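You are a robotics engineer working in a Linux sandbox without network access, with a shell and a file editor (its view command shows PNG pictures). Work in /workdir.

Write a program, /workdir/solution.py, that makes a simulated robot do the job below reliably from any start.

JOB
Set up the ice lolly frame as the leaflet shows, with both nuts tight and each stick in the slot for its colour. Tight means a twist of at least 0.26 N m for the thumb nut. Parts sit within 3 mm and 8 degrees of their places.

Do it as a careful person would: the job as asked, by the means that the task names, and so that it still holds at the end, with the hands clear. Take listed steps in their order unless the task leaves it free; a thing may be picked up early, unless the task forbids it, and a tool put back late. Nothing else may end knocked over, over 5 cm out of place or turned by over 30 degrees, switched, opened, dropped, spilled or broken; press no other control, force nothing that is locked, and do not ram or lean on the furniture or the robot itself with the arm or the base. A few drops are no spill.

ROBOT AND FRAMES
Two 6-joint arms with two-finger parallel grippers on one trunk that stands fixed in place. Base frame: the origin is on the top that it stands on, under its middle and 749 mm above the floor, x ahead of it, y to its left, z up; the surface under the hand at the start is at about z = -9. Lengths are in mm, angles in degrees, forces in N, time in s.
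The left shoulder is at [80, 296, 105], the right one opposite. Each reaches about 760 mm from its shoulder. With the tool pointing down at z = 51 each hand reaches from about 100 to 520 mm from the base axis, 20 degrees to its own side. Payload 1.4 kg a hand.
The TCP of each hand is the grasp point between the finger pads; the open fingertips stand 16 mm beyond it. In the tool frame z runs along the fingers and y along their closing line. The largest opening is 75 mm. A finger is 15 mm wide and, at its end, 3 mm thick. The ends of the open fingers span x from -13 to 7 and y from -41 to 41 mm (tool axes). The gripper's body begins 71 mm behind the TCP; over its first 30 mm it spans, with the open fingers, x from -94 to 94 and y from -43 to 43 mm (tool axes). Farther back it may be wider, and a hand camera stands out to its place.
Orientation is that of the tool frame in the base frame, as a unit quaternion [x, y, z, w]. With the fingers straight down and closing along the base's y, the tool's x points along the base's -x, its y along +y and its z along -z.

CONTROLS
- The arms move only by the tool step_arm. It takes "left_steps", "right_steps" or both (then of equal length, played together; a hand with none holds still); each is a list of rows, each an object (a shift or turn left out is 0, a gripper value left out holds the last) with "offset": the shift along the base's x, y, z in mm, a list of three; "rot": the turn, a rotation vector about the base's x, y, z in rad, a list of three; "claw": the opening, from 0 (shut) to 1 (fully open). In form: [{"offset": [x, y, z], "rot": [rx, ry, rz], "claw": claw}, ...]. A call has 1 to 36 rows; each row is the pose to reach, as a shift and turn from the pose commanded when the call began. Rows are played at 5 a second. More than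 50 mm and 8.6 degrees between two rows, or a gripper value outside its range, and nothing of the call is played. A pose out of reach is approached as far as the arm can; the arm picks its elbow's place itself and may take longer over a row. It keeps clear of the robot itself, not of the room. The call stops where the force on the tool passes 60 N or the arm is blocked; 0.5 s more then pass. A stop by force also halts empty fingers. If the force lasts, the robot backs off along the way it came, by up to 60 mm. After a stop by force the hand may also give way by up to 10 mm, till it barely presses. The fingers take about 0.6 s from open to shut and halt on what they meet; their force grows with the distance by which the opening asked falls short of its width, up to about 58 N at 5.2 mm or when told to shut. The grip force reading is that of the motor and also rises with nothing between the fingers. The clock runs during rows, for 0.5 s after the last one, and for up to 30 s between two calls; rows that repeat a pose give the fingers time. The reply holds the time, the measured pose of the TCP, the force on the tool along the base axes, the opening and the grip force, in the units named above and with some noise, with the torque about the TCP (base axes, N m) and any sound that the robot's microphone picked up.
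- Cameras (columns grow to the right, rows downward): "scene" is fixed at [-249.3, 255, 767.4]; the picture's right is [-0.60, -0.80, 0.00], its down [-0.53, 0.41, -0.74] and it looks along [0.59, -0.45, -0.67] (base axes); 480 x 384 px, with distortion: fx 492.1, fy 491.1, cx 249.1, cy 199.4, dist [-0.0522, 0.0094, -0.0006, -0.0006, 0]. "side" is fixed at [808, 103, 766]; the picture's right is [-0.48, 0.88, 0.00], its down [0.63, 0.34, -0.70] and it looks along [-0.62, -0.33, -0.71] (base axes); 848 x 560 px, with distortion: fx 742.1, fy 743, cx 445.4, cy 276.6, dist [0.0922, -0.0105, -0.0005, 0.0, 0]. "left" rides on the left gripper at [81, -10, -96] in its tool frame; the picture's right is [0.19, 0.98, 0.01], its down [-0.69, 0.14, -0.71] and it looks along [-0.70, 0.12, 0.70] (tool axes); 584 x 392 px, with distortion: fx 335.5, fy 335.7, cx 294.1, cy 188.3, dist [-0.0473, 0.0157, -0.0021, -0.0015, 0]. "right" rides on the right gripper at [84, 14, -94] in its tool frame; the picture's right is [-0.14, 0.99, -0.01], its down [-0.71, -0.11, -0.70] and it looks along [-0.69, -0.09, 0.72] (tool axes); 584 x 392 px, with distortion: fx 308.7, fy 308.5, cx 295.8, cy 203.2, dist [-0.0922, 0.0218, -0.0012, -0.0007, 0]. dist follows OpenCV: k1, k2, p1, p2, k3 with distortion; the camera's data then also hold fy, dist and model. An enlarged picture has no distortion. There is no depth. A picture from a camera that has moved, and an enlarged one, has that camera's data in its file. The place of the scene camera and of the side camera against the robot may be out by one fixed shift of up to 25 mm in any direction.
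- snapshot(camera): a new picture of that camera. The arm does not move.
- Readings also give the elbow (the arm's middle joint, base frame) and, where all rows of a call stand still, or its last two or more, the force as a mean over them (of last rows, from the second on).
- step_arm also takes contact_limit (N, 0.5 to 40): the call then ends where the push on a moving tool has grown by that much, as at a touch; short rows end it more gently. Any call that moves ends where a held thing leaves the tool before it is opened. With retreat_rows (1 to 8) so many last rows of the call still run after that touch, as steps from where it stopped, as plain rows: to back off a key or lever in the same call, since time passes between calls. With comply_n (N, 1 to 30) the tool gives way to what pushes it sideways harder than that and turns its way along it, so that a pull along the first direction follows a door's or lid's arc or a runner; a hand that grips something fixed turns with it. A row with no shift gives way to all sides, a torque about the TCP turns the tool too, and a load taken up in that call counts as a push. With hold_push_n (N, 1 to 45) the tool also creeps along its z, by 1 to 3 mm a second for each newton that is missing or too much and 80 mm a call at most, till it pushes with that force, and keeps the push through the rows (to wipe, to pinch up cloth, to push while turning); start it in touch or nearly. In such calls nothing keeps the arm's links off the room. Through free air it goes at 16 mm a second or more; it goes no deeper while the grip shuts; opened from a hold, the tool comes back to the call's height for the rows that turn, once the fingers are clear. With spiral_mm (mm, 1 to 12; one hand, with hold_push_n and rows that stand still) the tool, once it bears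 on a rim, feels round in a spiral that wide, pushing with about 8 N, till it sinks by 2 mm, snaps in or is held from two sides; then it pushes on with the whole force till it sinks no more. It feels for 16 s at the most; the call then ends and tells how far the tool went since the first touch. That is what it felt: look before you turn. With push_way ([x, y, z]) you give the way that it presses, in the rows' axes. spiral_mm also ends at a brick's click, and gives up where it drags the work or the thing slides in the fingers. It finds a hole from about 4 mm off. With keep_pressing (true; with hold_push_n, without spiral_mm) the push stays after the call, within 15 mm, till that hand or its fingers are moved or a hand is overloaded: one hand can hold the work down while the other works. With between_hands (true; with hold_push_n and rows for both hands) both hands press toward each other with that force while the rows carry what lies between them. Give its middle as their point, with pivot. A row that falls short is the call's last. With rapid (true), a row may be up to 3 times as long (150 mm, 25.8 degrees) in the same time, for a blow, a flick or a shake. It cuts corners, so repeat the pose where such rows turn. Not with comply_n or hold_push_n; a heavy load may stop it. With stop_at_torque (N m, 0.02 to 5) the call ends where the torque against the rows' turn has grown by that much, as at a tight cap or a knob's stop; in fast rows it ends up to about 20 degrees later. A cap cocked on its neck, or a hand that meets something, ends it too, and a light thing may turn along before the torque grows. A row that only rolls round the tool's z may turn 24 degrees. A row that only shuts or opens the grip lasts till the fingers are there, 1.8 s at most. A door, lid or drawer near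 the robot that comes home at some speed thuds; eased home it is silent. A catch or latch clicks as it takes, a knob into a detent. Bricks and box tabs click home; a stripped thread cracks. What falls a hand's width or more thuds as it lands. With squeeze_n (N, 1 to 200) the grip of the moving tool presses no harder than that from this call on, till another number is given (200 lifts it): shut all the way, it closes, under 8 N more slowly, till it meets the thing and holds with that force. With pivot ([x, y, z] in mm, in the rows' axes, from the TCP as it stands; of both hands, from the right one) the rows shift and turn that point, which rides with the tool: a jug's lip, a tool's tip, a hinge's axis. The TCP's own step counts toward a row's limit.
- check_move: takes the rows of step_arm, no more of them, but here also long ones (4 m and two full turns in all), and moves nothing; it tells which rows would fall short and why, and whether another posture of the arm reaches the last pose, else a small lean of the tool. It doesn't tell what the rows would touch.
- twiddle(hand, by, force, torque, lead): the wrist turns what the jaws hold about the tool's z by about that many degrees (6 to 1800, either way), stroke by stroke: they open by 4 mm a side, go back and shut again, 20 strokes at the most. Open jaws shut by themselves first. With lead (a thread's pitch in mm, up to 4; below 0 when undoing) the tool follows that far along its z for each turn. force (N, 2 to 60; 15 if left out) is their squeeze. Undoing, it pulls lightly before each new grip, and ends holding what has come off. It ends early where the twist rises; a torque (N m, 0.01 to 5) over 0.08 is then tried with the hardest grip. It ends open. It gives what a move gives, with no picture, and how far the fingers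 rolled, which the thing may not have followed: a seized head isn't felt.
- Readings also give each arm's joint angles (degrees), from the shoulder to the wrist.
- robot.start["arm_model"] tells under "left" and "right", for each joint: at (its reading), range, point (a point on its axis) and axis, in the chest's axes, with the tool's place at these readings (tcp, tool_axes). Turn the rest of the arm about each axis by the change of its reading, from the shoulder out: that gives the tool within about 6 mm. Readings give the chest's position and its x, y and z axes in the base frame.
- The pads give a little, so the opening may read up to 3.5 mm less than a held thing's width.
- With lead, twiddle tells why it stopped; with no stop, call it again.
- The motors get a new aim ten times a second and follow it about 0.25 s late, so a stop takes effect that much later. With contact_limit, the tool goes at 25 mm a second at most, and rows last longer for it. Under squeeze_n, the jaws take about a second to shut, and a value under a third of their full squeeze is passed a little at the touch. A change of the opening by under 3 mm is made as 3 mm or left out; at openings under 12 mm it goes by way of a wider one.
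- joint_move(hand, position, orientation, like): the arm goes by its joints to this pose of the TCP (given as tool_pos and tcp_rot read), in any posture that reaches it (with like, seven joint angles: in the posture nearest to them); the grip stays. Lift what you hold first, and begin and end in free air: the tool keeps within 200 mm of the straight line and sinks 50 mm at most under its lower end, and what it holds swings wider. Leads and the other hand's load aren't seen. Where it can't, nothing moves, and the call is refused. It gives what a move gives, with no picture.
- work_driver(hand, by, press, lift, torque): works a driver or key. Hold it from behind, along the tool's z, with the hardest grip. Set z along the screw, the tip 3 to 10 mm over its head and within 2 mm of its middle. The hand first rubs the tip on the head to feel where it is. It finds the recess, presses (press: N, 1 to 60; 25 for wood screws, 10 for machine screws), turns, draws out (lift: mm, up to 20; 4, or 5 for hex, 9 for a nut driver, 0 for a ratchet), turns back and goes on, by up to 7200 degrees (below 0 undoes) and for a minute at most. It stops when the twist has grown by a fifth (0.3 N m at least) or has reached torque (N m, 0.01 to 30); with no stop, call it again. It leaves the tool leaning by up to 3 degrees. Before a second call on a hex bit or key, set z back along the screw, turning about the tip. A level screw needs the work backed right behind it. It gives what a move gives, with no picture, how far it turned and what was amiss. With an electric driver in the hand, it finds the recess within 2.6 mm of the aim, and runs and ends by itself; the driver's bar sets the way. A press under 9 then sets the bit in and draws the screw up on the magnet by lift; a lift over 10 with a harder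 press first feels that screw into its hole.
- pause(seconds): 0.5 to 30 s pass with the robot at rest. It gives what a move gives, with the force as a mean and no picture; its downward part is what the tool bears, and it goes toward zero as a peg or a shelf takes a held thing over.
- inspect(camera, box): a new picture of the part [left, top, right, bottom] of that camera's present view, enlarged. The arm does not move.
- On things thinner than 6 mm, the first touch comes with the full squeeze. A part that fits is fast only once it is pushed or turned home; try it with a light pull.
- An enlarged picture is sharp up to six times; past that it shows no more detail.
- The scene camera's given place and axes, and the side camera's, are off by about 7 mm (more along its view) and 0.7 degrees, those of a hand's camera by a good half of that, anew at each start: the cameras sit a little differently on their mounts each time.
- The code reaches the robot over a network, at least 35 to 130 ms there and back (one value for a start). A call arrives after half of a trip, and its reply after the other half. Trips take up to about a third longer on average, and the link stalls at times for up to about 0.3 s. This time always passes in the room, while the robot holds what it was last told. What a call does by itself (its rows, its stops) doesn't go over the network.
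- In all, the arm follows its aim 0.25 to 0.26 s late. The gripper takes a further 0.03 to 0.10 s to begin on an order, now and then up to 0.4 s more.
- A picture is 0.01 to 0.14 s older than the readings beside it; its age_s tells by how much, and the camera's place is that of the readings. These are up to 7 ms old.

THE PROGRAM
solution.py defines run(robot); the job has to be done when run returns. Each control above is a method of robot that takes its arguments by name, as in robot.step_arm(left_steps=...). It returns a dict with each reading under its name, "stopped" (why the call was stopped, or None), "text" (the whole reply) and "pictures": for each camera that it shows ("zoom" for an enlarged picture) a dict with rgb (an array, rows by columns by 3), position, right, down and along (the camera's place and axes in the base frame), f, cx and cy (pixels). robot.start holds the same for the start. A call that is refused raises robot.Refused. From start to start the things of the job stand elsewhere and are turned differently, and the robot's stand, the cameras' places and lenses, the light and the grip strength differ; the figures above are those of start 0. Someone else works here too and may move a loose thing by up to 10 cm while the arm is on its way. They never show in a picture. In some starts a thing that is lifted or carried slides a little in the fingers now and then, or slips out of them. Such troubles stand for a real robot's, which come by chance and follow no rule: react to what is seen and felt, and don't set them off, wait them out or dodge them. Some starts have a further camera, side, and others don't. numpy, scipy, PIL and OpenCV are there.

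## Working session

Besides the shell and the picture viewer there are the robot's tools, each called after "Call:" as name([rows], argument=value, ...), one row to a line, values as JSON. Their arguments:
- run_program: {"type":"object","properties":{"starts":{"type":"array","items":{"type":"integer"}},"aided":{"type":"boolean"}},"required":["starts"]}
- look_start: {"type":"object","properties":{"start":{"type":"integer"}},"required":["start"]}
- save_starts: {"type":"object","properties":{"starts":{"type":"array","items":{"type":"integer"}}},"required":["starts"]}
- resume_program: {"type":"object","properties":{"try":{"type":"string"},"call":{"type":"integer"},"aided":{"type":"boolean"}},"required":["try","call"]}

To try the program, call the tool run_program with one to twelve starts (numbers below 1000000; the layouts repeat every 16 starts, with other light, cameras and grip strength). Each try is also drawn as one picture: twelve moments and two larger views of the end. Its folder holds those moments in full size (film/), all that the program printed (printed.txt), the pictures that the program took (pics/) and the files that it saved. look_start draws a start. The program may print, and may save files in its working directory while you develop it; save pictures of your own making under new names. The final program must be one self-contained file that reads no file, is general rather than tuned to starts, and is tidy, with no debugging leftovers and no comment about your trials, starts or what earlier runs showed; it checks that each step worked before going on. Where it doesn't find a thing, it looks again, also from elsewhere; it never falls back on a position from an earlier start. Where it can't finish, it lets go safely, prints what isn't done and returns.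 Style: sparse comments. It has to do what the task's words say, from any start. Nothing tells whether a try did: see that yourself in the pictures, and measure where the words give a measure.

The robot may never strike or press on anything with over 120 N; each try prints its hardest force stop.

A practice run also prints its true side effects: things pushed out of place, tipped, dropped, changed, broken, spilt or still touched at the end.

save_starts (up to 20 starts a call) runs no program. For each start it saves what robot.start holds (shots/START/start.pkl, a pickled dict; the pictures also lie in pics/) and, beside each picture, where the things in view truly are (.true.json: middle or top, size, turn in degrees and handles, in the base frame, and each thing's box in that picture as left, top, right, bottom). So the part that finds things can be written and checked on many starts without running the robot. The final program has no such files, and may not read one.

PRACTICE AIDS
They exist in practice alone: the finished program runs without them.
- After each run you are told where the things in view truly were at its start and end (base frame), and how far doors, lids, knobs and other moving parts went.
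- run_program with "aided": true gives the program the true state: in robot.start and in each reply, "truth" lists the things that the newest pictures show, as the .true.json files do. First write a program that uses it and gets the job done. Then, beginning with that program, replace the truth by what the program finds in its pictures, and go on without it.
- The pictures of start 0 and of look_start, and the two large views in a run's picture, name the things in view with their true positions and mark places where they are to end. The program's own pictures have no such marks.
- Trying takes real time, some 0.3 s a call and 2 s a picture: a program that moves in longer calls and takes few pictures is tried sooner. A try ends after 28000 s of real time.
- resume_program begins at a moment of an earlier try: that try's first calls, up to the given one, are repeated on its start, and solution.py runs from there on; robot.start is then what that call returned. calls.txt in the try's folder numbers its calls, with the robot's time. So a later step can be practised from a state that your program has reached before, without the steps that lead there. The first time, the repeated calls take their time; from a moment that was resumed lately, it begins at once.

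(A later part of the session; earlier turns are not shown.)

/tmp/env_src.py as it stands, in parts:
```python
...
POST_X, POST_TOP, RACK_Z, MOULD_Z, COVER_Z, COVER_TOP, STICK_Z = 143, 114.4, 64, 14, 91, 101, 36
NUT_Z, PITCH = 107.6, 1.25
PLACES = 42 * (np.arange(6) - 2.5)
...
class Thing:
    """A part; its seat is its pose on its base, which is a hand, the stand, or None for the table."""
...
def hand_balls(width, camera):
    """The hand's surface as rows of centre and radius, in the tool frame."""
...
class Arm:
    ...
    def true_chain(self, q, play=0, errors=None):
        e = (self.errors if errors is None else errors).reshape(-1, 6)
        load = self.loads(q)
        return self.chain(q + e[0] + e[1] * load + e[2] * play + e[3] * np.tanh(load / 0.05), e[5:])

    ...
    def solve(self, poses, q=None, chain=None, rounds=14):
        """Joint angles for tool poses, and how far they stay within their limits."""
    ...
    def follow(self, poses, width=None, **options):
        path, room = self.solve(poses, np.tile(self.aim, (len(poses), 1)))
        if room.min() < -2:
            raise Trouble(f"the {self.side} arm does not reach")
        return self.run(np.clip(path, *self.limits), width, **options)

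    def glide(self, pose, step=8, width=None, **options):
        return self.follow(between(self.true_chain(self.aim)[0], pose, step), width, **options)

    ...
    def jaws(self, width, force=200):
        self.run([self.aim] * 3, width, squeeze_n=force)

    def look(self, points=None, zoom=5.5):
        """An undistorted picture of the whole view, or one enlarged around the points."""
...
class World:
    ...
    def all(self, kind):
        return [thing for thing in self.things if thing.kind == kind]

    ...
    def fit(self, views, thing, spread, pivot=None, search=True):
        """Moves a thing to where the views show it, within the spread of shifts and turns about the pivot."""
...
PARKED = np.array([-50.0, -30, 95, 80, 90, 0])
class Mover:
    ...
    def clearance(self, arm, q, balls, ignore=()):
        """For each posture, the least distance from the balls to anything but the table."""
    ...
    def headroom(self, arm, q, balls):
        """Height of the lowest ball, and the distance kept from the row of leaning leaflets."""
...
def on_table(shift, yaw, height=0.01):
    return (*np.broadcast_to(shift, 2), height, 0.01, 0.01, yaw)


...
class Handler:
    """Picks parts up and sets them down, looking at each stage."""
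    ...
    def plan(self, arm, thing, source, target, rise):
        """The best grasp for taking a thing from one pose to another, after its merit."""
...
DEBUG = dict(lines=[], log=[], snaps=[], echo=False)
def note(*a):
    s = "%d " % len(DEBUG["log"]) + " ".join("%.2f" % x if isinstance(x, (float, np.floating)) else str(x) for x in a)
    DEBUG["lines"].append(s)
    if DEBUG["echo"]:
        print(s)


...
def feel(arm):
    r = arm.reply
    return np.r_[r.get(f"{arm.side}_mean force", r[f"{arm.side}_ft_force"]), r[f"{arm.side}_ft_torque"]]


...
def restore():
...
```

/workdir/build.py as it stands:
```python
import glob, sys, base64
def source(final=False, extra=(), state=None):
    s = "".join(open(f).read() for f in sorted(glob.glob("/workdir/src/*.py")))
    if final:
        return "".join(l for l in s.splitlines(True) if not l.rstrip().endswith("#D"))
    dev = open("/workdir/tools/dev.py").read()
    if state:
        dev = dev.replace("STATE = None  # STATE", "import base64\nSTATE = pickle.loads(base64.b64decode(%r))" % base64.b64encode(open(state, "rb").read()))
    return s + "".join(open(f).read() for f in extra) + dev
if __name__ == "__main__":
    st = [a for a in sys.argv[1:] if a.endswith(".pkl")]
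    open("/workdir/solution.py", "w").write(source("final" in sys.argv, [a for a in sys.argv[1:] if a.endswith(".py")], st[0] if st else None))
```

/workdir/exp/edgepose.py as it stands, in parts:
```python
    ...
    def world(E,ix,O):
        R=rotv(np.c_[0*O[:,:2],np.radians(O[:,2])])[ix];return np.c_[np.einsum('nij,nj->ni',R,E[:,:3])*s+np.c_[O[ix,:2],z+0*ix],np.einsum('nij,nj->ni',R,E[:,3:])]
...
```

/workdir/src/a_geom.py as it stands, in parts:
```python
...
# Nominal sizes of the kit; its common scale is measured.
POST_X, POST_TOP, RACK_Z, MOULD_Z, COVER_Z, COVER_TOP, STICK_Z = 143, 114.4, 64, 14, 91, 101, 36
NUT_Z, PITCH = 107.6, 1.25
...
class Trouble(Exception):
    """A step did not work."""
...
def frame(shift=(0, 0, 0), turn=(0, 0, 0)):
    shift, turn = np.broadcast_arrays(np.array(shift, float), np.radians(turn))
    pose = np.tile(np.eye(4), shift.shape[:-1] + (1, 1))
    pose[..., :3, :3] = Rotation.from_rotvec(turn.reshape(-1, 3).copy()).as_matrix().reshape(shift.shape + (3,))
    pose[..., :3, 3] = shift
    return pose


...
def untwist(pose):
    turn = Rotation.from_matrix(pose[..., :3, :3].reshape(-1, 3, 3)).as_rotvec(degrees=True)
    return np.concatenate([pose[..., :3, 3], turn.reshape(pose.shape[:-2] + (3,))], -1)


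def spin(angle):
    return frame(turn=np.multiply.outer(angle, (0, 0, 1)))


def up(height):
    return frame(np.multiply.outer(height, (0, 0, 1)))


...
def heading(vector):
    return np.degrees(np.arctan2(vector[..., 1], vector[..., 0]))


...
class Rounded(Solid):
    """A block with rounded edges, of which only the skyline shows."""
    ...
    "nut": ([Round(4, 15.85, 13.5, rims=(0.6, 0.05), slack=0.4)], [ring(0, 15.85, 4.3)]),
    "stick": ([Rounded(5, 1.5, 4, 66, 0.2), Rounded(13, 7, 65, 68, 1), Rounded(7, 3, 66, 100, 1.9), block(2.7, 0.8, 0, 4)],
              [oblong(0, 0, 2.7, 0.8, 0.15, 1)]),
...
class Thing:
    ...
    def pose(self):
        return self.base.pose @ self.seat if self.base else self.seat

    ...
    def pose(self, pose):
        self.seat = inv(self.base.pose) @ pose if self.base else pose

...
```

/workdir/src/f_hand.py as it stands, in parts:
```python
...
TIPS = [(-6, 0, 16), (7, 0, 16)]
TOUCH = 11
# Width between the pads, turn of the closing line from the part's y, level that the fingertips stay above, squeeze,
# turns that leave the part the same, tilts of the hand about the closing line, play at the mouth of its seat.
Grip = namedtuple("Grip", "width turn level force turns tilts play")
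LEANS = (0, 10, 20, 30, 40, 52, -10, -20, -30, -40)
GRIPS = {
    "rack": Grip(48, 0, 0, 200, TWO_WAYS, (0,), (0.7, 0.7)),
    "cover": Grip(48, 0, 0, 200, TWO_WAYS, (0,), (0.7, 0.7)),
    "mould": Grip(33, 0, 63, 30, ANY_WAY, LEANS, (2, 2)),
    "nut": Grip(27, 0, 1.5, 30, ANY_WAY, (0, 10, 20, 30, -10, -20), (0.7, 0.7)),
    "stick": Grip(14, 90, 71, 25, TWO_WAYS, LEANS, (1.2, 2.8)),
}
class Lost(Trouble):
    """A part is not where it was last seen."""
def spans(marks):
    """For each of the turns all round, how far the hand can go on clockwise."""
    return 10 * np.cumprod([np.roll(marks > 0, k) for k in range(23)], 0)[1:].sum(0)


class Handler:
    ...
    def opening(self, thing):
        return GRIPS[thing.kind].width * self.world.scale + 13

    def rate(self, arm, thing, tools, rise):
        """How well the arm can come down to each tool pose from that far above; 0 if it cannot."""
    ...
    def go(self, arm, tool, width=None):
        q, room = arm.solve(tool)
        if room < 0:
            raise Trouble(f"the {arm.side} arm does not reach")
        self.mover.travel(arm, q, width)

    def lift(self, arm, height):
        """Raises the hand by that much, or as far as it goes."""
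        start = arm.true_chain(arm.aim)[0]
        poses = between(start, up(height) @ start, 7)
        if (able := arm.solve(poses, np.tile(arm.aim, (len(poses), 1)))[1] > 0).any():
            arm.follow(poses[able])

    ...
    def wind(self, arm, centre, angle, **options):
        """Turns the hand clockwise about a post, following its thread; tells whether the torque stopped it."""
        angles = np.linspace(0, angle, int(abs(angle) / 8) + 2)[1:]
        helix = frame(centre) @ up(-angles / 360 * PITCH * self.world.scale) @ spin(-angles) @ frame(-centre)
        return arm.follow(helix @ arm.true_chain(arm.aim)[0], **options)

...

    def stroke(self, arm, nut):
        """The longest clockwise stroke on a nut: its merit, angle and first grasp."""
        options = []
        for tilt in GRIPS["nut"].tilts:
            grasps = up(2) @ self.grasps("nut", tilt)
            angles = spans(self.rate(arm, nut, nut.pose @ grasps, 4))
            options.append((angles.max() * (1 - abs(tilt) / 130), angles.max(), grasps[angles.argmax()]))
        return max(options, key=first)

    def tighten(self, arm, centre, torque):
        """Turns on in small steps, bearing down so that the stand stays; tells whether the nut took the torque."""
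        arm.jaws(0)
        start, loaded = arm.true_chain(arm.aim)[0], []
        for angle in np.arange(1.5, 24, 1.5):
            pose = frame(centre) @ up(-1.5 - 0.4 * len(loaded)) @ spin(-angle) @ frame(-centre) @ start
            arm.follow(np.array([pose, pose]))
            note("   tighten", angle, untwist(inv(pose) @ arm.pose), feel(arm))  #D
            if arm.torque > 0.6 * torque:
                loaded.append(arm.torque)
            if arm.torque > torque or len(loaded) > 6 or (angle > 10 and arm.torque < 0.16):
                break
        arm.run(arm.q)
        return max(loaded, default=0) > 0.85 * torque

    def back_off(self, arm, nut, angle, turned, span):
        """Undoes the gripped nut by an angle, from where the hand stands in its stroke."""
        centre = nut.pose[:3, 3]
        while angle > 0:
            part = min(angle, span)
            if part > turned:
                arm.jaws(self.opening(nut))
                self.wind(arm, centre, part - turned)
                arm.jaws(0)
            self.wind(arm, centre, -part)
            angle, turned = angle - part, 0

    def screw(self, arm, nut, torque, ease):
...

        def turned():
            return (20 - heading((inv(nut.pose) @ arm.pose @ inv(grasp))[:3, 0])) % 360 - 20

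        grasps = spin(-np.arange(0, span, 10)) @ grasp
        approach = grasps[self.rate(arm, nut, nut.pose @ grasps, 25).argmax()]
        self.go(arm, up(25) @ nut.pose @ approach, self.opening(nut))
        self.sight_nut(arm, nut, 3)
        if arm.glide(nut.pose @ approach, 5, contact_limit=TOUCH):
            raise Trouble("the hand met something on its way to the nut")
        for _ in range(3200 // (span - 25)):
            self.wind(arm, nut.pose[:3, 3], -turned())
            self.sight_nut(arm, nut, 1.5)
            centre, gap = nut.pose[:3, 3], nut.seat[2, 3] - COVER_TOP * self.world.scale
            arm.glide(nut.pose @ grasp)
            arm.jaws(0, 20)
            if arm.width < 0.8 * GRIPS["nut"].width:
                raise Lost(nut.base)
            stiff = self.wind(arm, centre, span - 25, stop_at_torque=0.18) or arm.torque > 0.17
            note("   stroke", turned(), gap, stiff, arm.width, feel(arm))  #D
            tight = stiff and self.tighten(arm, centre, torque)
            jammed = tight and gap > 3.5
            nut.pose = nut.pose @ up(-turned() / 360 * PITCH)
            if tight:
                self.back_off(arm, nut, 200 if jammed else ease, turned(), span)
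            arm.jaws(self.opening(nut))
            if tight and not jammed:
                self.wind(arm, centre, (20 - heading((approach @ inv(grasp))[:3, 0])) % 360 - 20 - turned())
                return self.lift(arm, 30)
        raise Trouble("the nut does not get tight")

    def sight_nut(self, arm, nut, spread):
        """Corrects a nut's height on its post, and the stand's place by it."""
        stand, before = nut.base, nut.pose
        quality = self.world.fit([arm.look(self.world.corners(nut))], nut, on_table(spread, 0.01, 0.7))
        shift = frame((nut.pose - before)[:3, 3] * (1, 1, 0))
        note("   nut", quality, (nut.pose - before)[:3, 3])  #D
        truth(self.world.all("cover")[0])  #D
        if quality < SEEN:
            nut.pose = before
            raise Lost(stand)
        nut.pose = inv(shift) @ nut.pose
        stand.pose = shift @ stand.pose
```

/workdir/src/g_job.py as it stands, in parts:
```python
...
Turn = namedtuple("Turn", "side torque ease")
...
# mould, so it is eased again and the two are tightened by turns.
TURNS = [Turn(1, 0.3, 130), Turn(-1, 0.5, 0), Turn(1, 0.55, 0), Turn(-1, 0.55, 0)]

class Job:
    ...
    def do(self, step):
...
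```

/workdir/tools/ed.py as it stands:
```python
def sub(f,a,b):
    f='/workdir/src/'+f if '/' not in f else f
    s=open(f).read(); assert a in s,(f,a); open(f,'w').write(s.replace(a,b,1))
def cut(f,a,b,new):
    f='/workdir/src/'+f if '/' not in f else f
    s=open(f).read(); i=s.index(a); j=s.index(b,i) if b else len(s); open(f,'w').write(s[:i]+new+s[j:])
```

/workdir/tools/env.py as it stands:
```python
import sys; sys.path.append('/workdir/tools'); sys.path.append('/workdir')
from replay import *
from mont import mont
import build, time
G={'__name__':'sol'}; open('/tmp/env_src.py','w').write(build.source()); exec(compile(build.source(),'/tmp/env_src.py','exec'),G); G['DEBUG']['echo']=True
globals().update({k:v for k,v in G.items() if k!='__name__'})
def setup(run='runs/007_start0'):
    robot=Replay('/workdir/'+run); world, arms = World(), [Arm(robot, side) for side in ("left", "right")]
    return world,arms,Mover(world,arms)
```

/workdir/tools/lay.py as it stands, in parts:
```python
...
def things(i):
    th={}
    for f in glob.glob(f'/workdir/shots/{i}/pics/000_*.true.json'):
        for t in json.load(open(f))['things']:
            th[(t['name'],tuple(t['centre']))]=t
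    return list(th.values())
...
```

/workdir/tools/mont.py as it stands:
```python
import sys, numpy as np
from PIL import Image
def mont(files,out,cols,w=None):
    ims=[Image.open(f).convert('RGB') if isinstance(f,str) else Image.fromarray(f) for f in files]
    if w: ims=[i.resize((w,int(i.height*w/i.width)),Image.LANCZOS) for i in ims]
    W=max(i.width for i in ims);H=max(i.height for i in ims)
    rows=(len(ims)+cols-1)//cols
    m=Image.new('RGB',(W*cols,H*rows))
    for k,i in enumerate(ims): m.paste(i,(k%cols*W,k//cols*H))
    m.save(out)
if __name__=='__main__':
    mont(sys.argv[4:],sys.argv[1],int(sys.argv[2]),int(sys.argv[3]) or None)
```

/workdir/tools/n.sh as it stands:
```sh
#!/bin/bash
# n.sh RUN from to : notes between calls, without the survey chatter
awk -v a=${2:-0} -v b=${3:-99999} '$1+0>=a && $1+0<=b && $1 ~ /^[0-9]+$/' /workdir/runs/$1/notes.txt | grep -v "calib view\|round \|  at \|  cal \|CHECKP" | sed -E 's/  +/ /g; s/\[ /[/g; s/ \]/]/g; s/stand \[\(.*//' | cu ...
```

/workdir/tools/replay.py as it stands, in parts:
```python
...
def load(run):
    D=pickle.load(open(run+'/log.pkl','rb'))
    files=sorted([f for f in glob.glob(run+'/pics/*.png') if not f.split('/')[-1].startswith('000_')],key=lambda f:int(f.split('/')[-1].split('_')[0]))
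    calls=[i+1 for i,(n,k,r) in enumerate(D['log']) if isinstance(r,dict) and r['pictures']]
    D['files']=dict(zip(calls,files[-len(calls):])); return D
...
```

View /tmp/a.png

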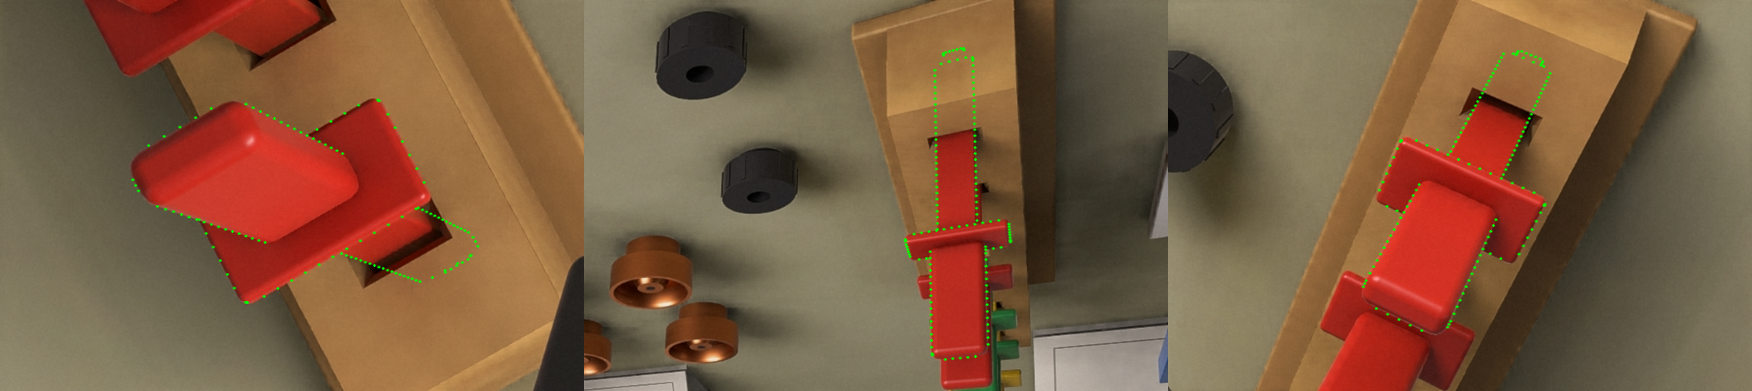

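```bash
cd /workdir && export OMP_NUM_THREADS=1 && python3 - <<'E'
import pickle,glob,re,collections
c=collections.Counter()
for f in glob.glob('/workdir/runs/01*/log.pkl')+glob.glob('/workdir/runs/009*/log.pkl'):
    for n,k,r in pickle.load(open(f,'rb'))['log']:
        if isinstance(r,dict):
            for l in r['text'].split('\n'): c[re.sub(r'[-\d.]+','#',l)[:70]]+=1
for k,v in c.most_common():
    if v<200: print(v,k)
E
python3 - <<'E'
import sys; sys.path.append('tools')
from ed import *
sub('a_geom.py','143, 114.4, 64, 14, 91, 101, 36','143, 114.4, 64, 14, 91, 101, 39')
sub('a_geom.py','Rounded(5, 1.5, 4, 66, 0.2), Rounded(13, 7, 65, 68, 1), Rounded(7, 3, 66, 100, 1.9)','Rounded(5, 1.5, 4, 63, 0.2), Rounded(13, 7, 62, 65, 1), Rounded(7, 3, 63, 100, 1.9)')
sub('f_hand.py','Grip(14, 90, 71,','Grip(14, 90, 68,')
cut('f_hand.py','    def stroke','    def back_off','''    def stroke(self, arm, nut):
        """The longest clockwise stroke on a nut: its merit, its angle, and its first grasp in the room's axes."""
        options = []
        for tilt in GRIPS["nut"].tilts:
            grasps = up(2) @ self.grasps("nut", tilt)
            angles = spans(self.rate(arm, nut, frame(nut.pose[:3, 3]) @ grasps, 4))
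            options.append((angles.max() * (1 - abs(tilt) / 130), angles.max(), grasps[angles.argmax()]))
        return max(options, key=first)

    def tighten(self, arm, nut, torque, room):
        """Turns on in small steps, bearing down so that the stand stays; tells whether the nut took the torque."""
        arm.jaws(0)
        stand, axis, start = nut.base, frame(nut.pose[:3, 3]), arm.true_chain(arm.aim)[0]
        readings, press, before = [0, 0], 1.5, None
        for angle in np.arange(3, room, 3):
            arm.follow(np.array([axis @ up(-press) @ spin(-angle) @ inv(axis) @ start] * 2))
            readings.append(arm.torque)
            note("   tighten", angle, press, feel(arm), heading(stand.pose[:3, 0]))  #D
            if np.mean(readings[-2:]) > torque or arm.torque > 1.4 * torque:
                break
            if angle > 10 and max(readings[-2:]) < 0.14:
                break
            if arm.torque > 0.2:
                self.world.fit([arm.look()], stand, on_table(1, 2, 0.3), axis)
                before = stand.pose if before is None else before
                if untwist(inv(before) @ stand.pose)[5] < -1.2:
                    press, before = press + 2.5, stand.pose
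                if press > 8:
                    torque = min(torque, LEAST_TORQUE)
                    break
        arm.run(arm.q)
        if press > 8 and np.mean(readings[-2:]) < torque:
            raise Trouble("the stand turns with the nut")
        return np.mean(readings[-2:]) > torque or readings[-1] > 1.4 * torque

''')
cut('f_hand.py','        def turned():','    def sight_nut','''        def turned():
            return (20 - heading((arm.pose @ inv(grasp))[:3, 0])) % 360 - 20

        grasps = spin(-np.arange(0, span, 10)) @ grasp
        best = self.rate(arm, nut, frame(nut.pose[:3, 3]) @ grasps, 25).argmax()
        self.go(arm, frame(nut.pose[:3, 3] + (0, 0, 25)) @ grasps[best], self.opening(nut))
        self.sight_nut(arm, nut, 3)
        if arm.glide(frame(nut.pose[:3, 3]) @ grasps[best], 5, contact_limit=TOUCH):
            raise Trouble("the hand met something on its way to the nut")
        stiff = False
        for _ in range(3200 // (span - 15)):
            self.wind(arm, nut.pose[:3, 3], -turned())
            self.sight_nut(arm, nut, 1.5)
            centre, gap = nut.pose[:3, 3], nut.seat[2, 3] - COVER_TOP * self.world.scale
            arm.glide(frame(centre) @ grasp)
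            arm.jaws(0, 20)
            if arm.width < 0.8 * GRIPS["nut"].width:
                raise Lost(nut.base)
            stiff = (stiff and gap < 1) or self.wind(arm, centre, span - 15, stop_at_torque=0.18) or arm.torque > 0.17
            note("   stroke", turned(), gap, stiff, arm.width, feel(arm))  #D
            tight = stiff and self.tighten(arm, nut, torque, span - turned())
            jammed, stiff = tight and gap > 3.5, stiff and turned() > span - 10
            nut.pose = nut.pose @ up(-turned() / 360 * PITCH)
            if tight:
                self.back_off(arm, nut, 200 if jammed else ease, turned(), span)
            arm.jaws(self.opening(nut))
            if tight and not jammed:
                self.wind(arm, centre, 10 * best - turned())
                return self.lift(arm, 30)
        raise Trouble("the nut does not get tight")

''')
sub('f_hand.py','TOUCH = 11\n','TOUCH = 11\n# The least torque reading of a tight nut, in N m: 0.26 and the wrist\'s own friction.\nLEAST_TORQUE = 0.38\n')
sub('g_job.py','[Turn(1, 0.3, 130), Turn(-1, 0.5, 0), Turn(1, 0.55, 0), Turn(-1, 0.55, 0)]','[Turn(1, 0.19, 135), Turn(-1, 0.4, 0), Turn(1, 0.52, 0), Turn(-1, 0.52, 0)]')
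E
cat > exp/nut3.py <<'E'


def run(robot):
    job = Job(robot)
    restore()
    for step in TURNS[1:]:
        job.do(step)
    w, arm, h = job.world, job.arm, job.handler
    for nut, way in zip(sorted(w.all("nut"), key=lambda t: -t.seat[0, 3]), (-1, 1)):
        _, span, grasp = h.stroke(arm, nut)
        g = spin(-span / 2 + 50 * way) @ grasp
        h.go(arm, frame(nut.pose[:3, 3] + (0, 0, 14)) @ g, h.opening(nut))
        h.sight_nut(arm, nut, 3)
        axis = frame(nut.pose[:3, 3])
        arm.glide(axis @ g)
        arm.jaws(0)
        angles = np.r_[-np.arange(0, 8, 1), -np.arange(8, 70, 4), -np.arange(66, -5, -4)] if way < 0 else np.arange(0, 110, 4)
        for a in angles:
            arm.follow(np.array([axis @ up(-min(a / 10, 7) if way > 0 else 0) @ spin(-a) @ g] * 2))
            arm.look()
            r = DEBUG["log"][-1][2]
            note("X", a, untwist(inv(axis) @ arm.pose @ inv(g))[[2, 5]], feel(arm)[[2, 5]], [t["yaw"] for t in r["truth"] if t["name"][-3:] in ("nut", "and")])
        arm.run(arm.q)
        arm.jaws(h.opening(nut))
        h.lift(arm, 30)
E
python3 build.py runs/016_start2/state_406.pkl exp/nut3.py
```

```text
173 left_mean force: [#, #, #]
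173 right_mean force: [#, #, #]
22 taken
17 stopped in row # (right hand): the force on the tool changed by as muc
11 left joints allow a turn about the tool's z of: [#, #]
8 stopped in row # (right hand): the torque grew by the amount asked; th
1 stopped in row # (right hand): the held thing left the tool; the comma
```

Call:
resume_program(try="016_start2", call=406, aided=true)

```text
start 2: the program ran to its end; ended at 1100 s after 300 calls; force stops 0; side effects: none; picture: runs/017_start2/film.png
truly, at the start (base frame, mm): mould stand middle [353.0, -184.0, 59.0], turned -85.0 degrees; mould rack middle [215.0, -189.0, 5.0], turned -75.0 degrees; slotted cover middle [442.0, -134.0, 5.0], turned -82.0 degrees; lolly mould middle [194.0, 17.0, 40.0], turned -78.0 degrees; green stick middle [322.0, -409.0, 58.0], turned -84.0 degrees; lolly mould middle [151.0, 81.0, 40.0], turned -85.0 degrees; yellow stick middle [390.0, -402.0, 58.0], turned -84.0 degrees; lolly mould middle [282.0, 22.0, 40.0], turned -96.0 degrees; red stick middle [252.0, -416.0, 58.0], turned -84.0 degrees; lolly mould middle [210.0, 114.0, 40.0], turned -73.0 degrees; red stick middle [285.0, -412.0, 58.0], turned -84.0 degrees; lolly mould middle [350.0, 44.0, 40.0], turned -88.0 degrees; yellow stick middle [428.0, -399.0, 58.0], turned -84.0 degrees; lolly mould middle [318.0, 113.0, 40.0], turned -81.0 degrees; green stick middle [355.0, -406.0, 58.0], turned -84.0 degrees; thumb nut middle [219.0, -489.0, 8.0], turned -82.0 degrees
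truly, at the end (base frame, mm): mould stand middle [242.0, -166.0, 59.0], turned -128.0 degrees; mould rack middle [241.0, -166.0, 71.0], turned 52.0 degrees; slotted cover middle [242.0, -166.0, 99.0], turned -128.0 degrees; lolly mould middle [173.0, -252.0, 54.0], turned -170.0 degrees; green stick middle [322.0, -409.0, 58.0], turned -84.0 degrees; lolly mould middle [200.0, -217.0, 54.0], turned -137.0 degrees; yellow stick middle [390.0, -402.0, 58.0], turned -84.0 degrees; lolly mould middle [227.0, -183.0, 54.0], turned -157.0 degrees; red stick middle [252.0, -416.0, 58.0], turned -84.0 degrees; lolly mould middle [281.0, -115.0, 54.0], turned -24.0 degrees; red stick middle [285.0, -412.0, 58.0], turned -84.0 degrees; lolly mould middle [254.0, -149.0, 54.0], turned -112.0 degrees; yellow stick middle [428.0, -399.0, 58.0], turned -84.0 degrees; lolly mould middle [308.0, -80.0, 54.0], turned -136.0 degrees; green stick middle [355.0, -406.0, 58.0], turned -84.0 degrees; thumb nut middle [334.0, -49.0, 113.0], turned -104.0 degrees
```

```bash
cd /workdir && tools/n.sh 017_start2 55 999 130 | grep "tighten\|stroke\|measured" | awk '{if($2=="tighten") printf "%d:%s/%s/%s ", $3,$4,$10,$11; else print "\n"$0}' ; grep " X " runs/017_start2/notes.txt | sed -E 's/  +/ /g; s/\[ /[/g; s/ \]/]/g' | cut -d' ' -f3- | paste - - | cut -c1-130; grep SOUND runs/017_start2/notes.txt
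```

```text
60 stopped right stopped in row 24 (right hand): the torque grew by the amount asked; the commanded pose is now the measured one

60 stroke 180.68 0.11 True 26.90 [-0.3 -1.1 -0.2 0.02 0.06 -0.08]
3:1.50/0.19]/-84.78 6:1.50/0.25]/-84.78 9:1.50/0.29]/-85.11 12:1.50/0.35]/-85.10 15:1.50/0.35]/-85.19 18:1.50/0.41]/-85.25 21:1.50/0.4]/-85.24 
85 stopped right stopped in row 3 (right hand): the torque grew by the amount asked; the commanded pose is now the measured one

85 stroke 11.66 1.35 True 26.90 [3.4 0.6 3.9 0. 0.13 -0.12]
3:1.50/0.3]/-85.24 6:1.50/0.21]/-85.14 9:1.50/0.22]/-85.31 12:1.50/0.32]/-85.20 15:1.50/0.37]/-85.34 18:1.50/0.28]/-85.33 21:1.50/0.41]/-85.34 24:1.50/0.41]/-85.32 27:1.50/0.39]/-85.38 30:1.50/0.45]/-85.44 33:1.50/0.51]/-85.43 36:1.50/0.51]/-85.48 39:1.50/0.54]/-85.49 
123 stopped right stopped in row 3 (right hand): the torque grew by the amount asked; the commanded pose is now the measured one

123 stroke 3.65 -0.89 True 27.40 [-2.5 -0.7 -0.4 0.15 -0.05 -0.28]
3:1.50/0.24]/-85.49 6:1.50/0.59]/-85.17 9:1.50/0.63]/-85.30 
146 measured 0.75 [-1.36 -0.99 0. -0. 0. 0.22] [0.03 0.02 0.01 0.01 0.01 0.01]
0 [0.43 1.14] [0.43 0.02] [-85.0, -5.0]	-1 [0.64 1.24] [-0.2 -0.12] [-85.0, -5.0]
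-2 [0.55 1.42] [-0.3 -0.19] [-85.0, -5.0]	-3 [0.65 2.01] [1.8 -0.31] [-85.0, -4.0]
-4 [0.75 2.51] [-0.2 -0.39] [-85.0, -4.0]	-5 [0.55 2.87] [1.5 -0.42] [-85.0, -4.0]
-6 [0.73 3.6] [-0.4 -0.44] [-85.0, -4.0]	-7 [0.63 4.7] [-0.8 -0.46] [-85.0, -4.0]
-8 [0.64 5.74] [0. -0.42] [-85.0, -4.0]	-12 [0.65 9.71] [1.2 -0.43] [-85.0, -4.0]
-16 [0.65 13.94] [0.7 -0.39] [-85.0, -4.0]	-20 [0.68 18.54] [-0.6 -0.38] [-85.0, -4.0]
-24 [0.75 22.52] [1.6 -0.33] [-85.0, -4.0]	-28 [0.78 26.5] [0.8 -0.3] [-85.0, -4.0]
-32 [0.56 30.79] [0.9 -0.26] [-85.0, -4.0]	-36 [0.47 34.72] [0.6 -0.25] [-85.0, -4.0]
-40 [0.55 38.9] [1.8 -0.24] [-85.0, -4.0]	-44 [0.64 43.28] [0.9 -0.16] [-85.0, -4.0]
-48 [0.61 47.8] [-0.6 -0.08] [-85.0, -4.0]	-52 [0.68 51.4] [0.4 -0.14] [-85.0, -4.0]
-56 [0.56 55.75] [0. -0.1] [-85.0, -4.0]	-60 [0.5 59.7] [0.7 -0.1] [-85.0, -4.0]
-64 [0.49 63.87] [-1.3 -0.11] [-85.0, -4.0]	-68 [0.26 67.98] [0.1 -0.17] [-85.0, -4.0]
-66 [0.67 67.69] [1.1 0.06] [-85.0, -4.0]	-62 [0.69 64.3] [0. 0.12] [-85.0, -4.0]
-58 [0.69 60.29] [0.8 0.13] [-85.0, -4.0]	-54 [0.55 56.45] [-0.4 0.15] [-85.0, -4.0]
-50 [0.32 52.27] [1.9 0.16] [-85.0, -4.0]	-46 [0.24 48.4] [0.1 0.14] [-85.0, -4.0]
-42 [0.23 44.74] [-0.5 0.23] [-85.0, -4.0]	-38 [0.24 40.9] [0.6 0.24] [-85.0, -4.0]
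-34 [0.28 36.95] [1.8 0.27] [-85.0, -4.0]	-30 [0.17 32.87] [-0.8 0.32] [-85.0, -4.0]
-26 [0.06 28.83] [2.1 0.28] [-85.0, -4.0]	-22 [0.46 25.13] [3.6 0.37] [-85.0, -4.0]
-18 [0.26 21.32] [1.9 0.34] [-85.0, -4.0]	-14 [0.36 17.43] [1.8 0.37] [-85.0, -4.0]
-10 [0.34 14.01] [2.3 0.4] [-85.0, -4.0]	-6 [0.32 9.94] [2.4 0.47] [-85.0, -4.0]
-2 [0.22 6.11] [3.2 0.47] [-85.0, -4.0]	2 [0.23 2.23] [-0.8 0.5] [-85.0, -5.0]
0 [0.53 0.92] [0.12 0.] [-85.0, -5.0]	4 [0.35 0.46] [4.5 0.54] [-85.0, -5.0]
8 [0.51 -2.37] [0.2 0.68] [-85.0, -7.0]	12 [0.6 -6.17] [3.5 0.74] [-85.0, -11.0]
16 [0.29 -9.58] [1.9 0.81] [-85.0, -14.0]	20 [-0.04 -13.29] [2.6 0.97] [-86.0, -18.0]
24 [0.13 -18.23] [8. 0.79] [-88.0, -23.0]	28 [-0.35 -22.15] [2.9 0.71] [-91.0, -26.0]
32 [-0.25 -26.76] [5.5 0.64] [-95.0, -31.0]	36 [-0.05 -31.22] [9. 0.55] [-99.0, -35.0]
40 [-0.18 -34.98] [8.2 0.61] [-102.0, -39.0]	44 [-0.35 -38.87] [6.7 0.62] [-105.0, -43.0]
48 [-0.16 -42.76] [5.1 0.61] [-109.0, -46.0]	52 [-0.41 -46.81] [8.9 0.64] [-112.0, -50.0]
56 [-0.93 -50.25] [9.1 0.77] [-115.0, -53.0]	60 [-0.82 -54.49] [8.3 0.61] [-118.0, -57.0]
64 [-0.54 -58.08] [14. 0.7] [-121.0, -61.0]	68 [-0.79 -62.47] [14.6 0.7] [-125.0, -65.0]
72 [-0.63 -66.28] [8.7 0.65] [-128.0, -68.0]	76 [-0.59 -71.39] [9.5 0.45] [-129.0, -73.0]
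80 [-0.49 -75.28] [11.5 0.37] [-129.0, -77.0]	84 [-0.39 -79.01] [11.5 0.48] [-129.0, -81.0]
88 [-0.78 -83.13] [12.7 0.49] [-128.0, -85.0]	92 [-0.83 -86.94] [6.7 0.39] [-128.0, -89.0]
96 [-0.72 -90.8] [8.4 0.52] [-128.0, -93.0]	100 [-0.71 -94.65] [7.9 0.51] [-128.0, -97.0]
104 [-0.72 -98.66] [7.9 0.57] [-128.0, -101.0]	108 [-0.64 -102.41] [8.3 0.6] [-128.0, -104.0]
```

```bash
cd /workdir && export OMP_NUM_THREADS=1 && python3 - <<'E'
import pickle,glob,re,collections
c=collections.defaultdict(list)
L=pickle.load(open('/workdir/runs/017_start2/log.pkl','rb'))['log']
for i,(n,k,r) in enumerate(L):
    if isinstance(r,dict):
        for l in r['text'].split('\n'): c[re.sub(r'[-\d.]+','#',l)[:100]].append(i+1)
for k,v in c.items():
    if len(v)<20: print(v,k)
print([k for k in L[-1][2]])
for i in range(250,300,2):
    r=L[i][2]; print(i+1,[(t['name'][-3:],t['centre'],t['yaw'],t['foot_top_z']) for t in r['truth'] if t['name'][-3:] in('nut','ver')],r.get('right_ft_force'),r.get('right_ft_torque'))
E
```

```text
[1, 2] taken
[60, 85, 123] stopped in row # (right hand): the torque grew by the amount asked; the commanded pose is now the me
['stopped', 'text', 't', 'left_tool_pos', 'left_tcp_rot', 'left_ft_force', 'left_ft_torque', 'left_gripper_width', 'left_grasp_force', 'left_joint angles', 'left_elbow', 'right_tool_pos', 'right_tcp_rot', 'right_ft_force', 'right_ft_torque', 'right_gripper_width', 'right_grasp_force', 'right_joint angles', 'right_elbow', "right joints allow a turn about the tool's z of", 'chest position', 'chest axes', 'truth', 'pictures']
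251 [('ver', [352.0, -185.0, 99.0], -86.0, [94.0, 105.0]), ('nut', [340.0, -37.0, 113.0], -14.0, [105.0, 121.0])] None None
253 [('ver', [352.0, -186.0, 99.0], -86.0, [94.0, 105.0]), ('nut', [340.0, -37.0, 113.0], -18.0, [105.0, 121.0])] None None
255 [('ver', [345.0, -187.0, 99.0], -88.0, [94.0, 105.0]), ('nut', [340.0, -38.0, 113.0], -23.0, [105.0, 121.0])] None None
257 [('ver', [339.0, -188.0, 99.0], -91.0, [94.0, 105.0]), ('nut', [340.0, -39.0, 113.0], -26.0, [105.0, 121.0])] None None
259 [('ver', [328.0, -189.0, 99.0], -95.0, [94.0, 105.0]), ('nut', [340.0, -41.0, 113.0], -31.0, [105.0, 121.0])] None None
261 [('ver', [317.0, -189.0, 99.0], -99.0, [94.0, 105.0]), ('nut', [340.0, -42.0, 113.0], -35.0, [105.0, 121.0])] None None
263 [('ver', [309.0, -189.0, 99.0], -102.0, [94.0, 105.0]), ('nut', [340.0, -43.0, 113.0], -39.0, [105.0, 121.0])] None None
265 [('ver', [300.0, -187.0, 99.0], -106.0, [94.0, 105.0]), ('nut', [339.0, -44.0, 113.0], -43.0, [105.0, 121.0])] None None
267 [('ver', [291.0, -186.0, 99.0], -109.0, [94.0, 105.0]), ('nut', [338.0, -45.0, 113.0], -46.0, [105.0, 121.0])] None None
269 [('ver', [282.0, -184.0, 99.0], -112.0, [94.0, 105.0]), ('nut', [338.0, -46.0, 113.0], -50.0, [105.0, 121.0])] None None
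271 [('ver', [275.0, -182.0, 99.0], -115.0, [94.0, 105.0]), ('nut', [337.0, -47.0, 113.0], -53.0, [105.0, 121.0])] None None
273 [('ver', [265.0, -179.0, 100.0], -119.0, [94.0, 105.0]), ('nut', [336.0, -48.0, 113.0], -57.0, [105.0, 121.0])] None None
275 [('ver', [258.0, -176.0, 100.0], -122.0, [94.0, 105.0]), ('nut', [335.0, -48.0, 113.0], -61.0, [105.0, 122.0])] None None
277 [('ver', [249.0, -171.0, 100.0], -125.0, [94.0, 105.0]), ('nut', [334.0, -49.0, 113.0], -65.0, [105.0, 122.0])] None None
279 [('ver', [241.0, -167.0, 100.0], -128.0, [94.0, 105.0]), ('nut', [333.0, -50.0, 113.0], -68.0, [105.0, 122.0])] None None
281 [('ver', [241.0, -167.0, 100.0], -129.0, [94.0, 105.0]), ('nut', [333.0, -50.0, 113.0], -73.0, [105.0, 121.0])] None None
283 [('ver', [241.0, -167.0, 100.0], -129.0, [94.0, 105.0]), ('nut', [333.0, -50.0, 113.0], -77.0, [104.0, 122.0])] None None
285 [('ver', [240.0, -167.0, 100.0], -129.0, [94.0, 105.0]), ('nut', [333.0, -50.0, 113.0], -81.0, [105.0, 122.0])] None None
287 [('ver', [241.0, -167.0, 99.0], -129.0, [94.0, 105.0]), ('nut', [333.0, -50.0, 113.0], -85.0, [104.0, 121.0])] None None
289 [('ver', [241.0, -167.0, 100.0], -129.0, [94.0, 105.0]), ('nut', [333.0, -50.0, 113.0], -89.0, [104.0, 121.0])] None None
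291 [('ver', [240.0, -167.0, 100.0], -129.0, [94.0, 105.0]), ('nut', [333.0, -50.0, 113.0], -93.0, [104.0, 122.0])] None None
293 [('ver', [240.0, -166.0, 100.0], -129.0, [94.0, 105.0]), ('nut', [333.0, -50.0, 113.0], -97.0, [104.0, 122.0])] None None
295 [('ver', [241.0, -166.0, 100.0], -129.0, [94.0, 105.0]), ('nut', [333.0, -50.0, 113.0], -101.0, [104.0, 122.0])] None None
297 [('ver', [240.0, -166.0, 100.0], -129.0, [94.0, 105.0]), ('nut', [333.0, -50.0, 113.0], -104.0, [104.0, 122.0])] None None
299 [('ver', [242.0, -166.0, 99.0], -128.0, [94.0, 105.0]), ('nut', [334.0, -49.0, 113.0], -104.0, [104.0, 121.0])] [1.5, 0.3, 1.0] [-0.05, 0.05, -0.03]
```

```bash
cd /workdir && export OMP_NUM_THREADS=1
cat > tools/feas.py <<'E'
import sys; sys.path.append('/workdir/tools')
from env import *
import json,glob
def truth_world(world,n):
    T={}
    for f in glob.glob(f'/workdir/shots/{n}/pics/*.true.json')+glob.glob(f'/workdir/shots/{n+16}/pics/*.true.json'):
        for t in json.load(open(f))['things']:
            if not any(k[0].split()[-1]==t['name'].split()[-1] and np.hypot(k[1]-t['centre'][0],k[2]-t['centre'][1])<10 for k in T): T[(t['name'],*t['centre'][:2])]=t
    T=list(T.values()); st=[t for t in T if 'stand' in t['name']][0]; world.scale=s=st['size'][0]/312; world.things=[]
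    for t in T:
        k=t['name'].split()[-1]
        world.things.append(Thing(k,frame((*t['centre'][:2],6*s*(k=='stick')),(0,0,t['yaw'])),t['name'].split()[0] if k=='stick' else None))
    stand=world.all('stand')[0]; S=world.all('stick')
    world.things+=[Thing('leaflet',stand.pose@frame((0,150,0))),Thing('holder',frame(np.mean([t.pose[:3,3] for t in S],0)*(1,1,0),(0,0,heading(S[0].pose[:3,0])+90)))]
    return stand
if __name__=='__main__':
  world,arms,mover=setup('runs/009_start2'); h=Handler(world,mover)
  for a in arms: a.q=a.aim=PARKED.copy(); a.errors[3]=float(sys.argv[1])
  for n in range(16):
    stand=truth_world(world,n); s=world.scale; line=f'{n:2d} s{s:.2f} '
    for kind,xs,z,e in (('rack',[0],RACK_Z,POST_TOP),('cover',[0],COVER_Z,POST_TOP),('mould',PLACES[[0,-1]],MOULD_Z,RACK_Z+10),('nut',[-POST_X,POST_X],NUT_Z,POST_TOP),('stick',PLACES[[0,-1]],STICK_Z,COVER_TOP)):
        line+=' '+kind[0]+':'
        for x in xs:
            for t in world.all(kind):
                m=[h.plan(a,t,t.pose,stand.pose@frame((x*s,0,z*s)),(e-z)*s+10)[0] for a in arms]
                line+='.' if max(m)==0 else ('B' if min(m)>.1 else 'LR'[int(np.argmax(m))] if max(m)>.1 else 'lr'[int(np.argmax(m))])
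            line+=' '
    print(line,flush=True)
E
(python3 tools/feas.py 0 > /tmp/f0.txt 2>&1 &  python3 tools/feas.py -5 > /tmp/f1.txt 2>&1; wait); cat /tmp/f0.txt; echo; cat /tmp/f1.txt
```

```text
 0 s0.97  r:R  c:R  m:BBBBBB RRRRRR  n:R R  s:RRRRRR RRRRRR 
 1 s0.97  r:R  c:R  m:BBBBBB BBBBBB  n:R R  s:RRRRRR RRRRRR 
 2 s1.04  r:R  c:R  m:BBBBBB RRRRRR  n:R R  s:RRRRRR RRRRRR 
 3 s0.95  r:L  c:L  m:LLLLLL LLLLLL  n:L B  s:LLLLLL BBBBBB 
 4 s0.96  r:R  c:R  m:BBBBBB RRRRRR  n:R R  s:RRRRRR RRRRRR 
 5 s1.01  r:R  c:R  m:BBBBBB RRRRRR  n:R R  s:RRRRRR RRRRRR 
 6 s1.02  r:R  c:R  m:BBBBBB RRRRRR  n:R R  s:RRRRRR RRRRRR 
 7 s1.06  r:R  c:R  m:BBBBBB RRRRRR  n:R R  s:RRRRRR RRRRRR 
 8 s1.02  r:R  c:.  m:BBBBBB RRRRRR  n:R R  s:RRRRRR RRRRRR 
 9 s0.95  r:R  c:R  m:BBBBBB BBBBBB  n:R R  s:RRRRRR RRRRRR 
10 s1.04  r:R  c:R  m:BBBBBB RRRRRR  n:R R  s:RRRRRR RRRRRR 
11 s0.93  r:R  c:R  m:BBBBBB RRRRRR  n:R R  s:RRRRRR RRRRRR 
12 s1.08  r:R  c:R  m:BBBBBB RRRRRR  n:R R  s:RRRRRR RRRRRR 
13 s1.06  r:R  c:R  m:BBBBBB BBBBBB  n:R R  s:rRRRRR RRRRRR 
14 s1.03  r:R  c:R  m:BBBBBB RRRRRR  n:R R  s:RRRRRR RRRRRR 
15 s1.07  r:L  c:L  m:LLLLLL LLLLLL  n:L B  s:LLLLLL BLBBLB 

 0 s0.97  r:R  c:R  m:BBBBBB RRRRRR  n:R R  s:RRRRRR RRRRRR 
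 1 s0.97  r:R  c:R  m:BBBBBB BBBBBB  n:R R  s:RRRRRR RRRRRR 
 2 s1.04  r:R  c:R  m:BBBBBB RRRRRR  n:R R  s:RRRRRR RRRRRR 
 3 s0.95  r:L  c:L  m:LLLLLL LLLLLL  n:L B  s:LLLLLL BBBLBB 
 4 s0.96  r:R  c:R  m:BBBBBB RRRRRR  n:R R  s:RRRRRR RRRRRR 
 5 s1.01  r:R  c:R  m:BBBBBB RRRRRR  n:R R  s:RRRRRR RRRRRR 
 6 s1.02  r:R  c:R  m:BBBBBB RRRRRR  n:R R  s:RRRRRR RRRRRR 
 7 s1.06  r:R  c:R  m:BBBBBB RRRRRR  n:R R  s:RRRRRR RRRRRR 
 8 s1.02  r:R  c:.  m:BBBBBB RRRRRR  n:R R  s:RRRRRR RRRRRR 
 9 s0.95  r:R  c:R  m:BBBBBB BBBBBB  n:R R  s:RRRRRR RRRRRR 
10 s1.04  r:R  c:R  m:BBBBBB RRRRRR  n:R R  s:RRRRRR RRRRRR 
11 s0.93  r:R  c:R  m:BBBBBB RRRRRR  n:R R  s:.RRRRR .RRRRR 
12 s1.08  r:R  c:R  m:BBBBBB RRRRRR  n:R R  s:rRRRRR RRRRRR 
13 s1.06  r:R  c:R  m:BBBBBB BBBBBB  n:R R  s:rRRRRR rRRRRR 
14 s1.03  r:R  c:R  m:BBBBBB RRRRRR  n:R R  s:RRRRRR RRRRRR 
15 s1.07  r:L  c:L  m:LLLLLL LLLLLL  n:L B  s:LLLLLL BLBBLB 
```

```bash
cd /workdir && export OMP_NUM_THREADS=1 && cat > /tmp/t.py <<'E'
import sys; sys.path.append('/workdir/tools')
from feas import *
world,arms,mover=setup('runs/009_start2'); h=Handler(world,mover)
for a in arms: a.q=a.aim=PARKED.copy()
def why(arm,t,tool,rise):
    q,room=arm.solve(up(np.array([0,.25,1])*rise)@tool); balls=hand_balls(h.opening(t),arm.mount[:3,3])
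    return 'room',room.round(0),'gap',mover.clearance(arm,q,balls,[t]).round(0),'ahead',mover.headroom(arm,q,balls)[1].round(0)
for n in range(16):
    stand=truth_world(world,n); s=world.scale; arm=arms[n not in (3,15)]
    t=world.all('cover')[0]; g=h.grasps('cover',0)
    print(n,untwist(inv(stand.pose)@t.pose)[[0,1,5]].round(0),*why(arm,t,t.pose@g[0],45),'|',*why(arm,t,t.pose@g[1],45)[:2],'| place',*[why(arm,t,stand.pose@up(COVER_Z*s)@k,24*s+10)[1] for k in g])
for n in (11,12,13):
    stand=truth_world(world,n); s=world.scale; t=world.all('stick')[0]; print(n,t.pose[:3,3])
    for tilt in (0,10,20,30):
        g=h.grasps('stick',tilt)
        for k in g:
            if (t.pose@k)[0,0]<0: print('  ',tilt,*why(arms[1],t,t.pose@k,45),'place',why(arms[1],t,stand.pose@frame((-105*s,0,39*s))@k,62*s+10)[1])
E
python3 /tmp/t.py
```

```text
0 [-2. 85. -1.] room [22. 22. 22.] gap [16. 18. 30.] ahead [29. 34. 51.] | room [29. 27. 20.] | place [17. 15.  9.] [16. 14.  9.]
1 [  2. 102.  -1.] room [17. 17. 17.] gap [14. 19. 30.] ahead [14. 19. 36.] | room [26. 24. 17.] | place [14. 14.  9.] [16. 14.  8.]
2 [-42.  93.   3.] room [18. 18. 18.] gap [18. 20. 30.] ahead [20. 26. 43.] | room [24. 22. 15.] | place [15. 13.  7.] [14. 12.  6.]
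3 [-19.  91.   4.] room [21. 19. 12.] gap [22. 25. 30.] ahead [23. 29. 46.] | room [18. 18. 16.] | place [13. 12.  6.] [15. 14.  8.]
4 [14. 85.  1.] room [23. 23. 23.] gap [17. 19. 30.] ahead [29. 34. 51.] | room [36. 33. 26.] | place [16. 14.  8.] [17. 15.  9.]
5 [-52. 110.   2.] room [16. 16. 16.] gap [ 6. 11. 28.] ahead [ 6. 11. 28.] | room [29. 27. 20.] | place [16. 14.  8.] [16. 14.  8.]
6 [ 8. 86. -4.] room [19. 19. 19.] gap [12. 14. 30.] ahead [27. 32. 49.] | room [32. 30. 23.] | place [16. 14.  8.] [16. 14.  8.]
7 [-74.  96.   3.] room [16. 16. 16.] gap [17. 21. 30.] ahead [17. 23. 40.] | room [23. 20. 13.] | place [15. 13.  7.] [14. 12.  6.]
8 [-45. 121.   4.] room [19. 19. 19.] gap [-3.  2. 19.] ahead [-4.  2. 19.] | room [26. 24. 17.] | place [16. 14.  8.] [16. 14.  8.]
9 [-8. 87. -1.] room [21. 21. 21.] gap [20. 21. 30.] ahead [27. 33. 49.] | room [29. 26. 19.] | place [17. 15. 10.] [17. 15.  9.]
10 [-4. 97.  2.] room [22. 22. 21.] gap [16. 22. 30.] ahead [16. 22. 39.] | room [29. 26. 19.] | place [16. 14.  8.] [15. 13.  7.]
11 [ 8. 93.  0.] room [21. 21. 21.] gap [22. 28. 30.] ahead [22. 28. 45.] | room [30. 28. 21.] | place [17. 16. 10.] [17. 16. 10.]
12 [ -4. 105.   2.] room [23. 23. 23.] gap [ 9. 15. 30.] ahead [ 9. 15. 32.] | room [34. 31. 24.] | place [14. 12.  6.] [15. 13.  6.]
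13 [ -3. 101.  -1.] room [14. 14. 14.] gap [13. 18. 30.] ahead [13. 19. 35.] | room [32. 30. 22.] | place [10. 10.  7.] [15. 13.  7.]
14 [-28.  98.   2.] room [19. 19. 19.] gap [16. 22. 30.] ahead [17. 22. 39.] | room [30. 28. 21.] | place [16. 14.  8.] [16. 14.  8.]
15 [ -3. 104.  -0.] room [26. 24. 17.] gap [10. 15. 30.] ahead [10. 15. 32.] | room [17. 17. 17.] | place [14. 12.  6.] [12. 12.  7.]
11 [  70.  -438.     5.6]
   0 room [15. 12.  5.] gap [ 7. 11. 30.] ahead [335. 341. 358.] place [10.  7. -6.]
   10 room [14. 11.  4.] gap [10. 14. 30.] ahead [354. 359. 376.] place [20. 16.  4.]
   20 room [12.  9.  2.] gap [14. 17. 30.] ahead [373. 379. 396.] place [29. 25. 14.]
   30 room [ 7.  5. -3.] gap [17. 19. 30.] ahead [377. 382. 399.] place [39. 35. 23.]
12 [ 108.   -449.      6.46]
   0 room [15. 13.  5.] gap [ 6.  9. 27.] ahead [254. 260. 277.] place [10.  5. -9.]
   10 room [17. 14.  7.] gap [10. 14. 28.] ahead [273. 279. 296.] place [17. 13. -1.]
   20 room [17. 14.  7.] gap [14. 17. 28.] ahead [293. 298. 315.] place [25. 20.  7.]
   30 room [15. 13.  6.] gap [18. 20. 28.] ahead [296. 302. 318.] place [32. 28. 15.]
13 [ 172.   -398.      6.35]
   0 room [16. 13.  6.] gap [ 7.  9. 27.] ahead [219. 225. 242.] place [  8.   4. -11.]
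   10 room [20. 17. 10.] gap [ 9. 13. 27.] ahead [238. 243. 260.] place [16. 12. -2.]
   20 room [22. 20. 13.] gap [ 0.  3. 27.] ahead [257. 263. 280.] place [24. 20.  6.]
   30 room [24. 22. 15.] gap [ 1.  1. 15.] ahead [262. 267. 284.] place [32. 28. 14.]
```

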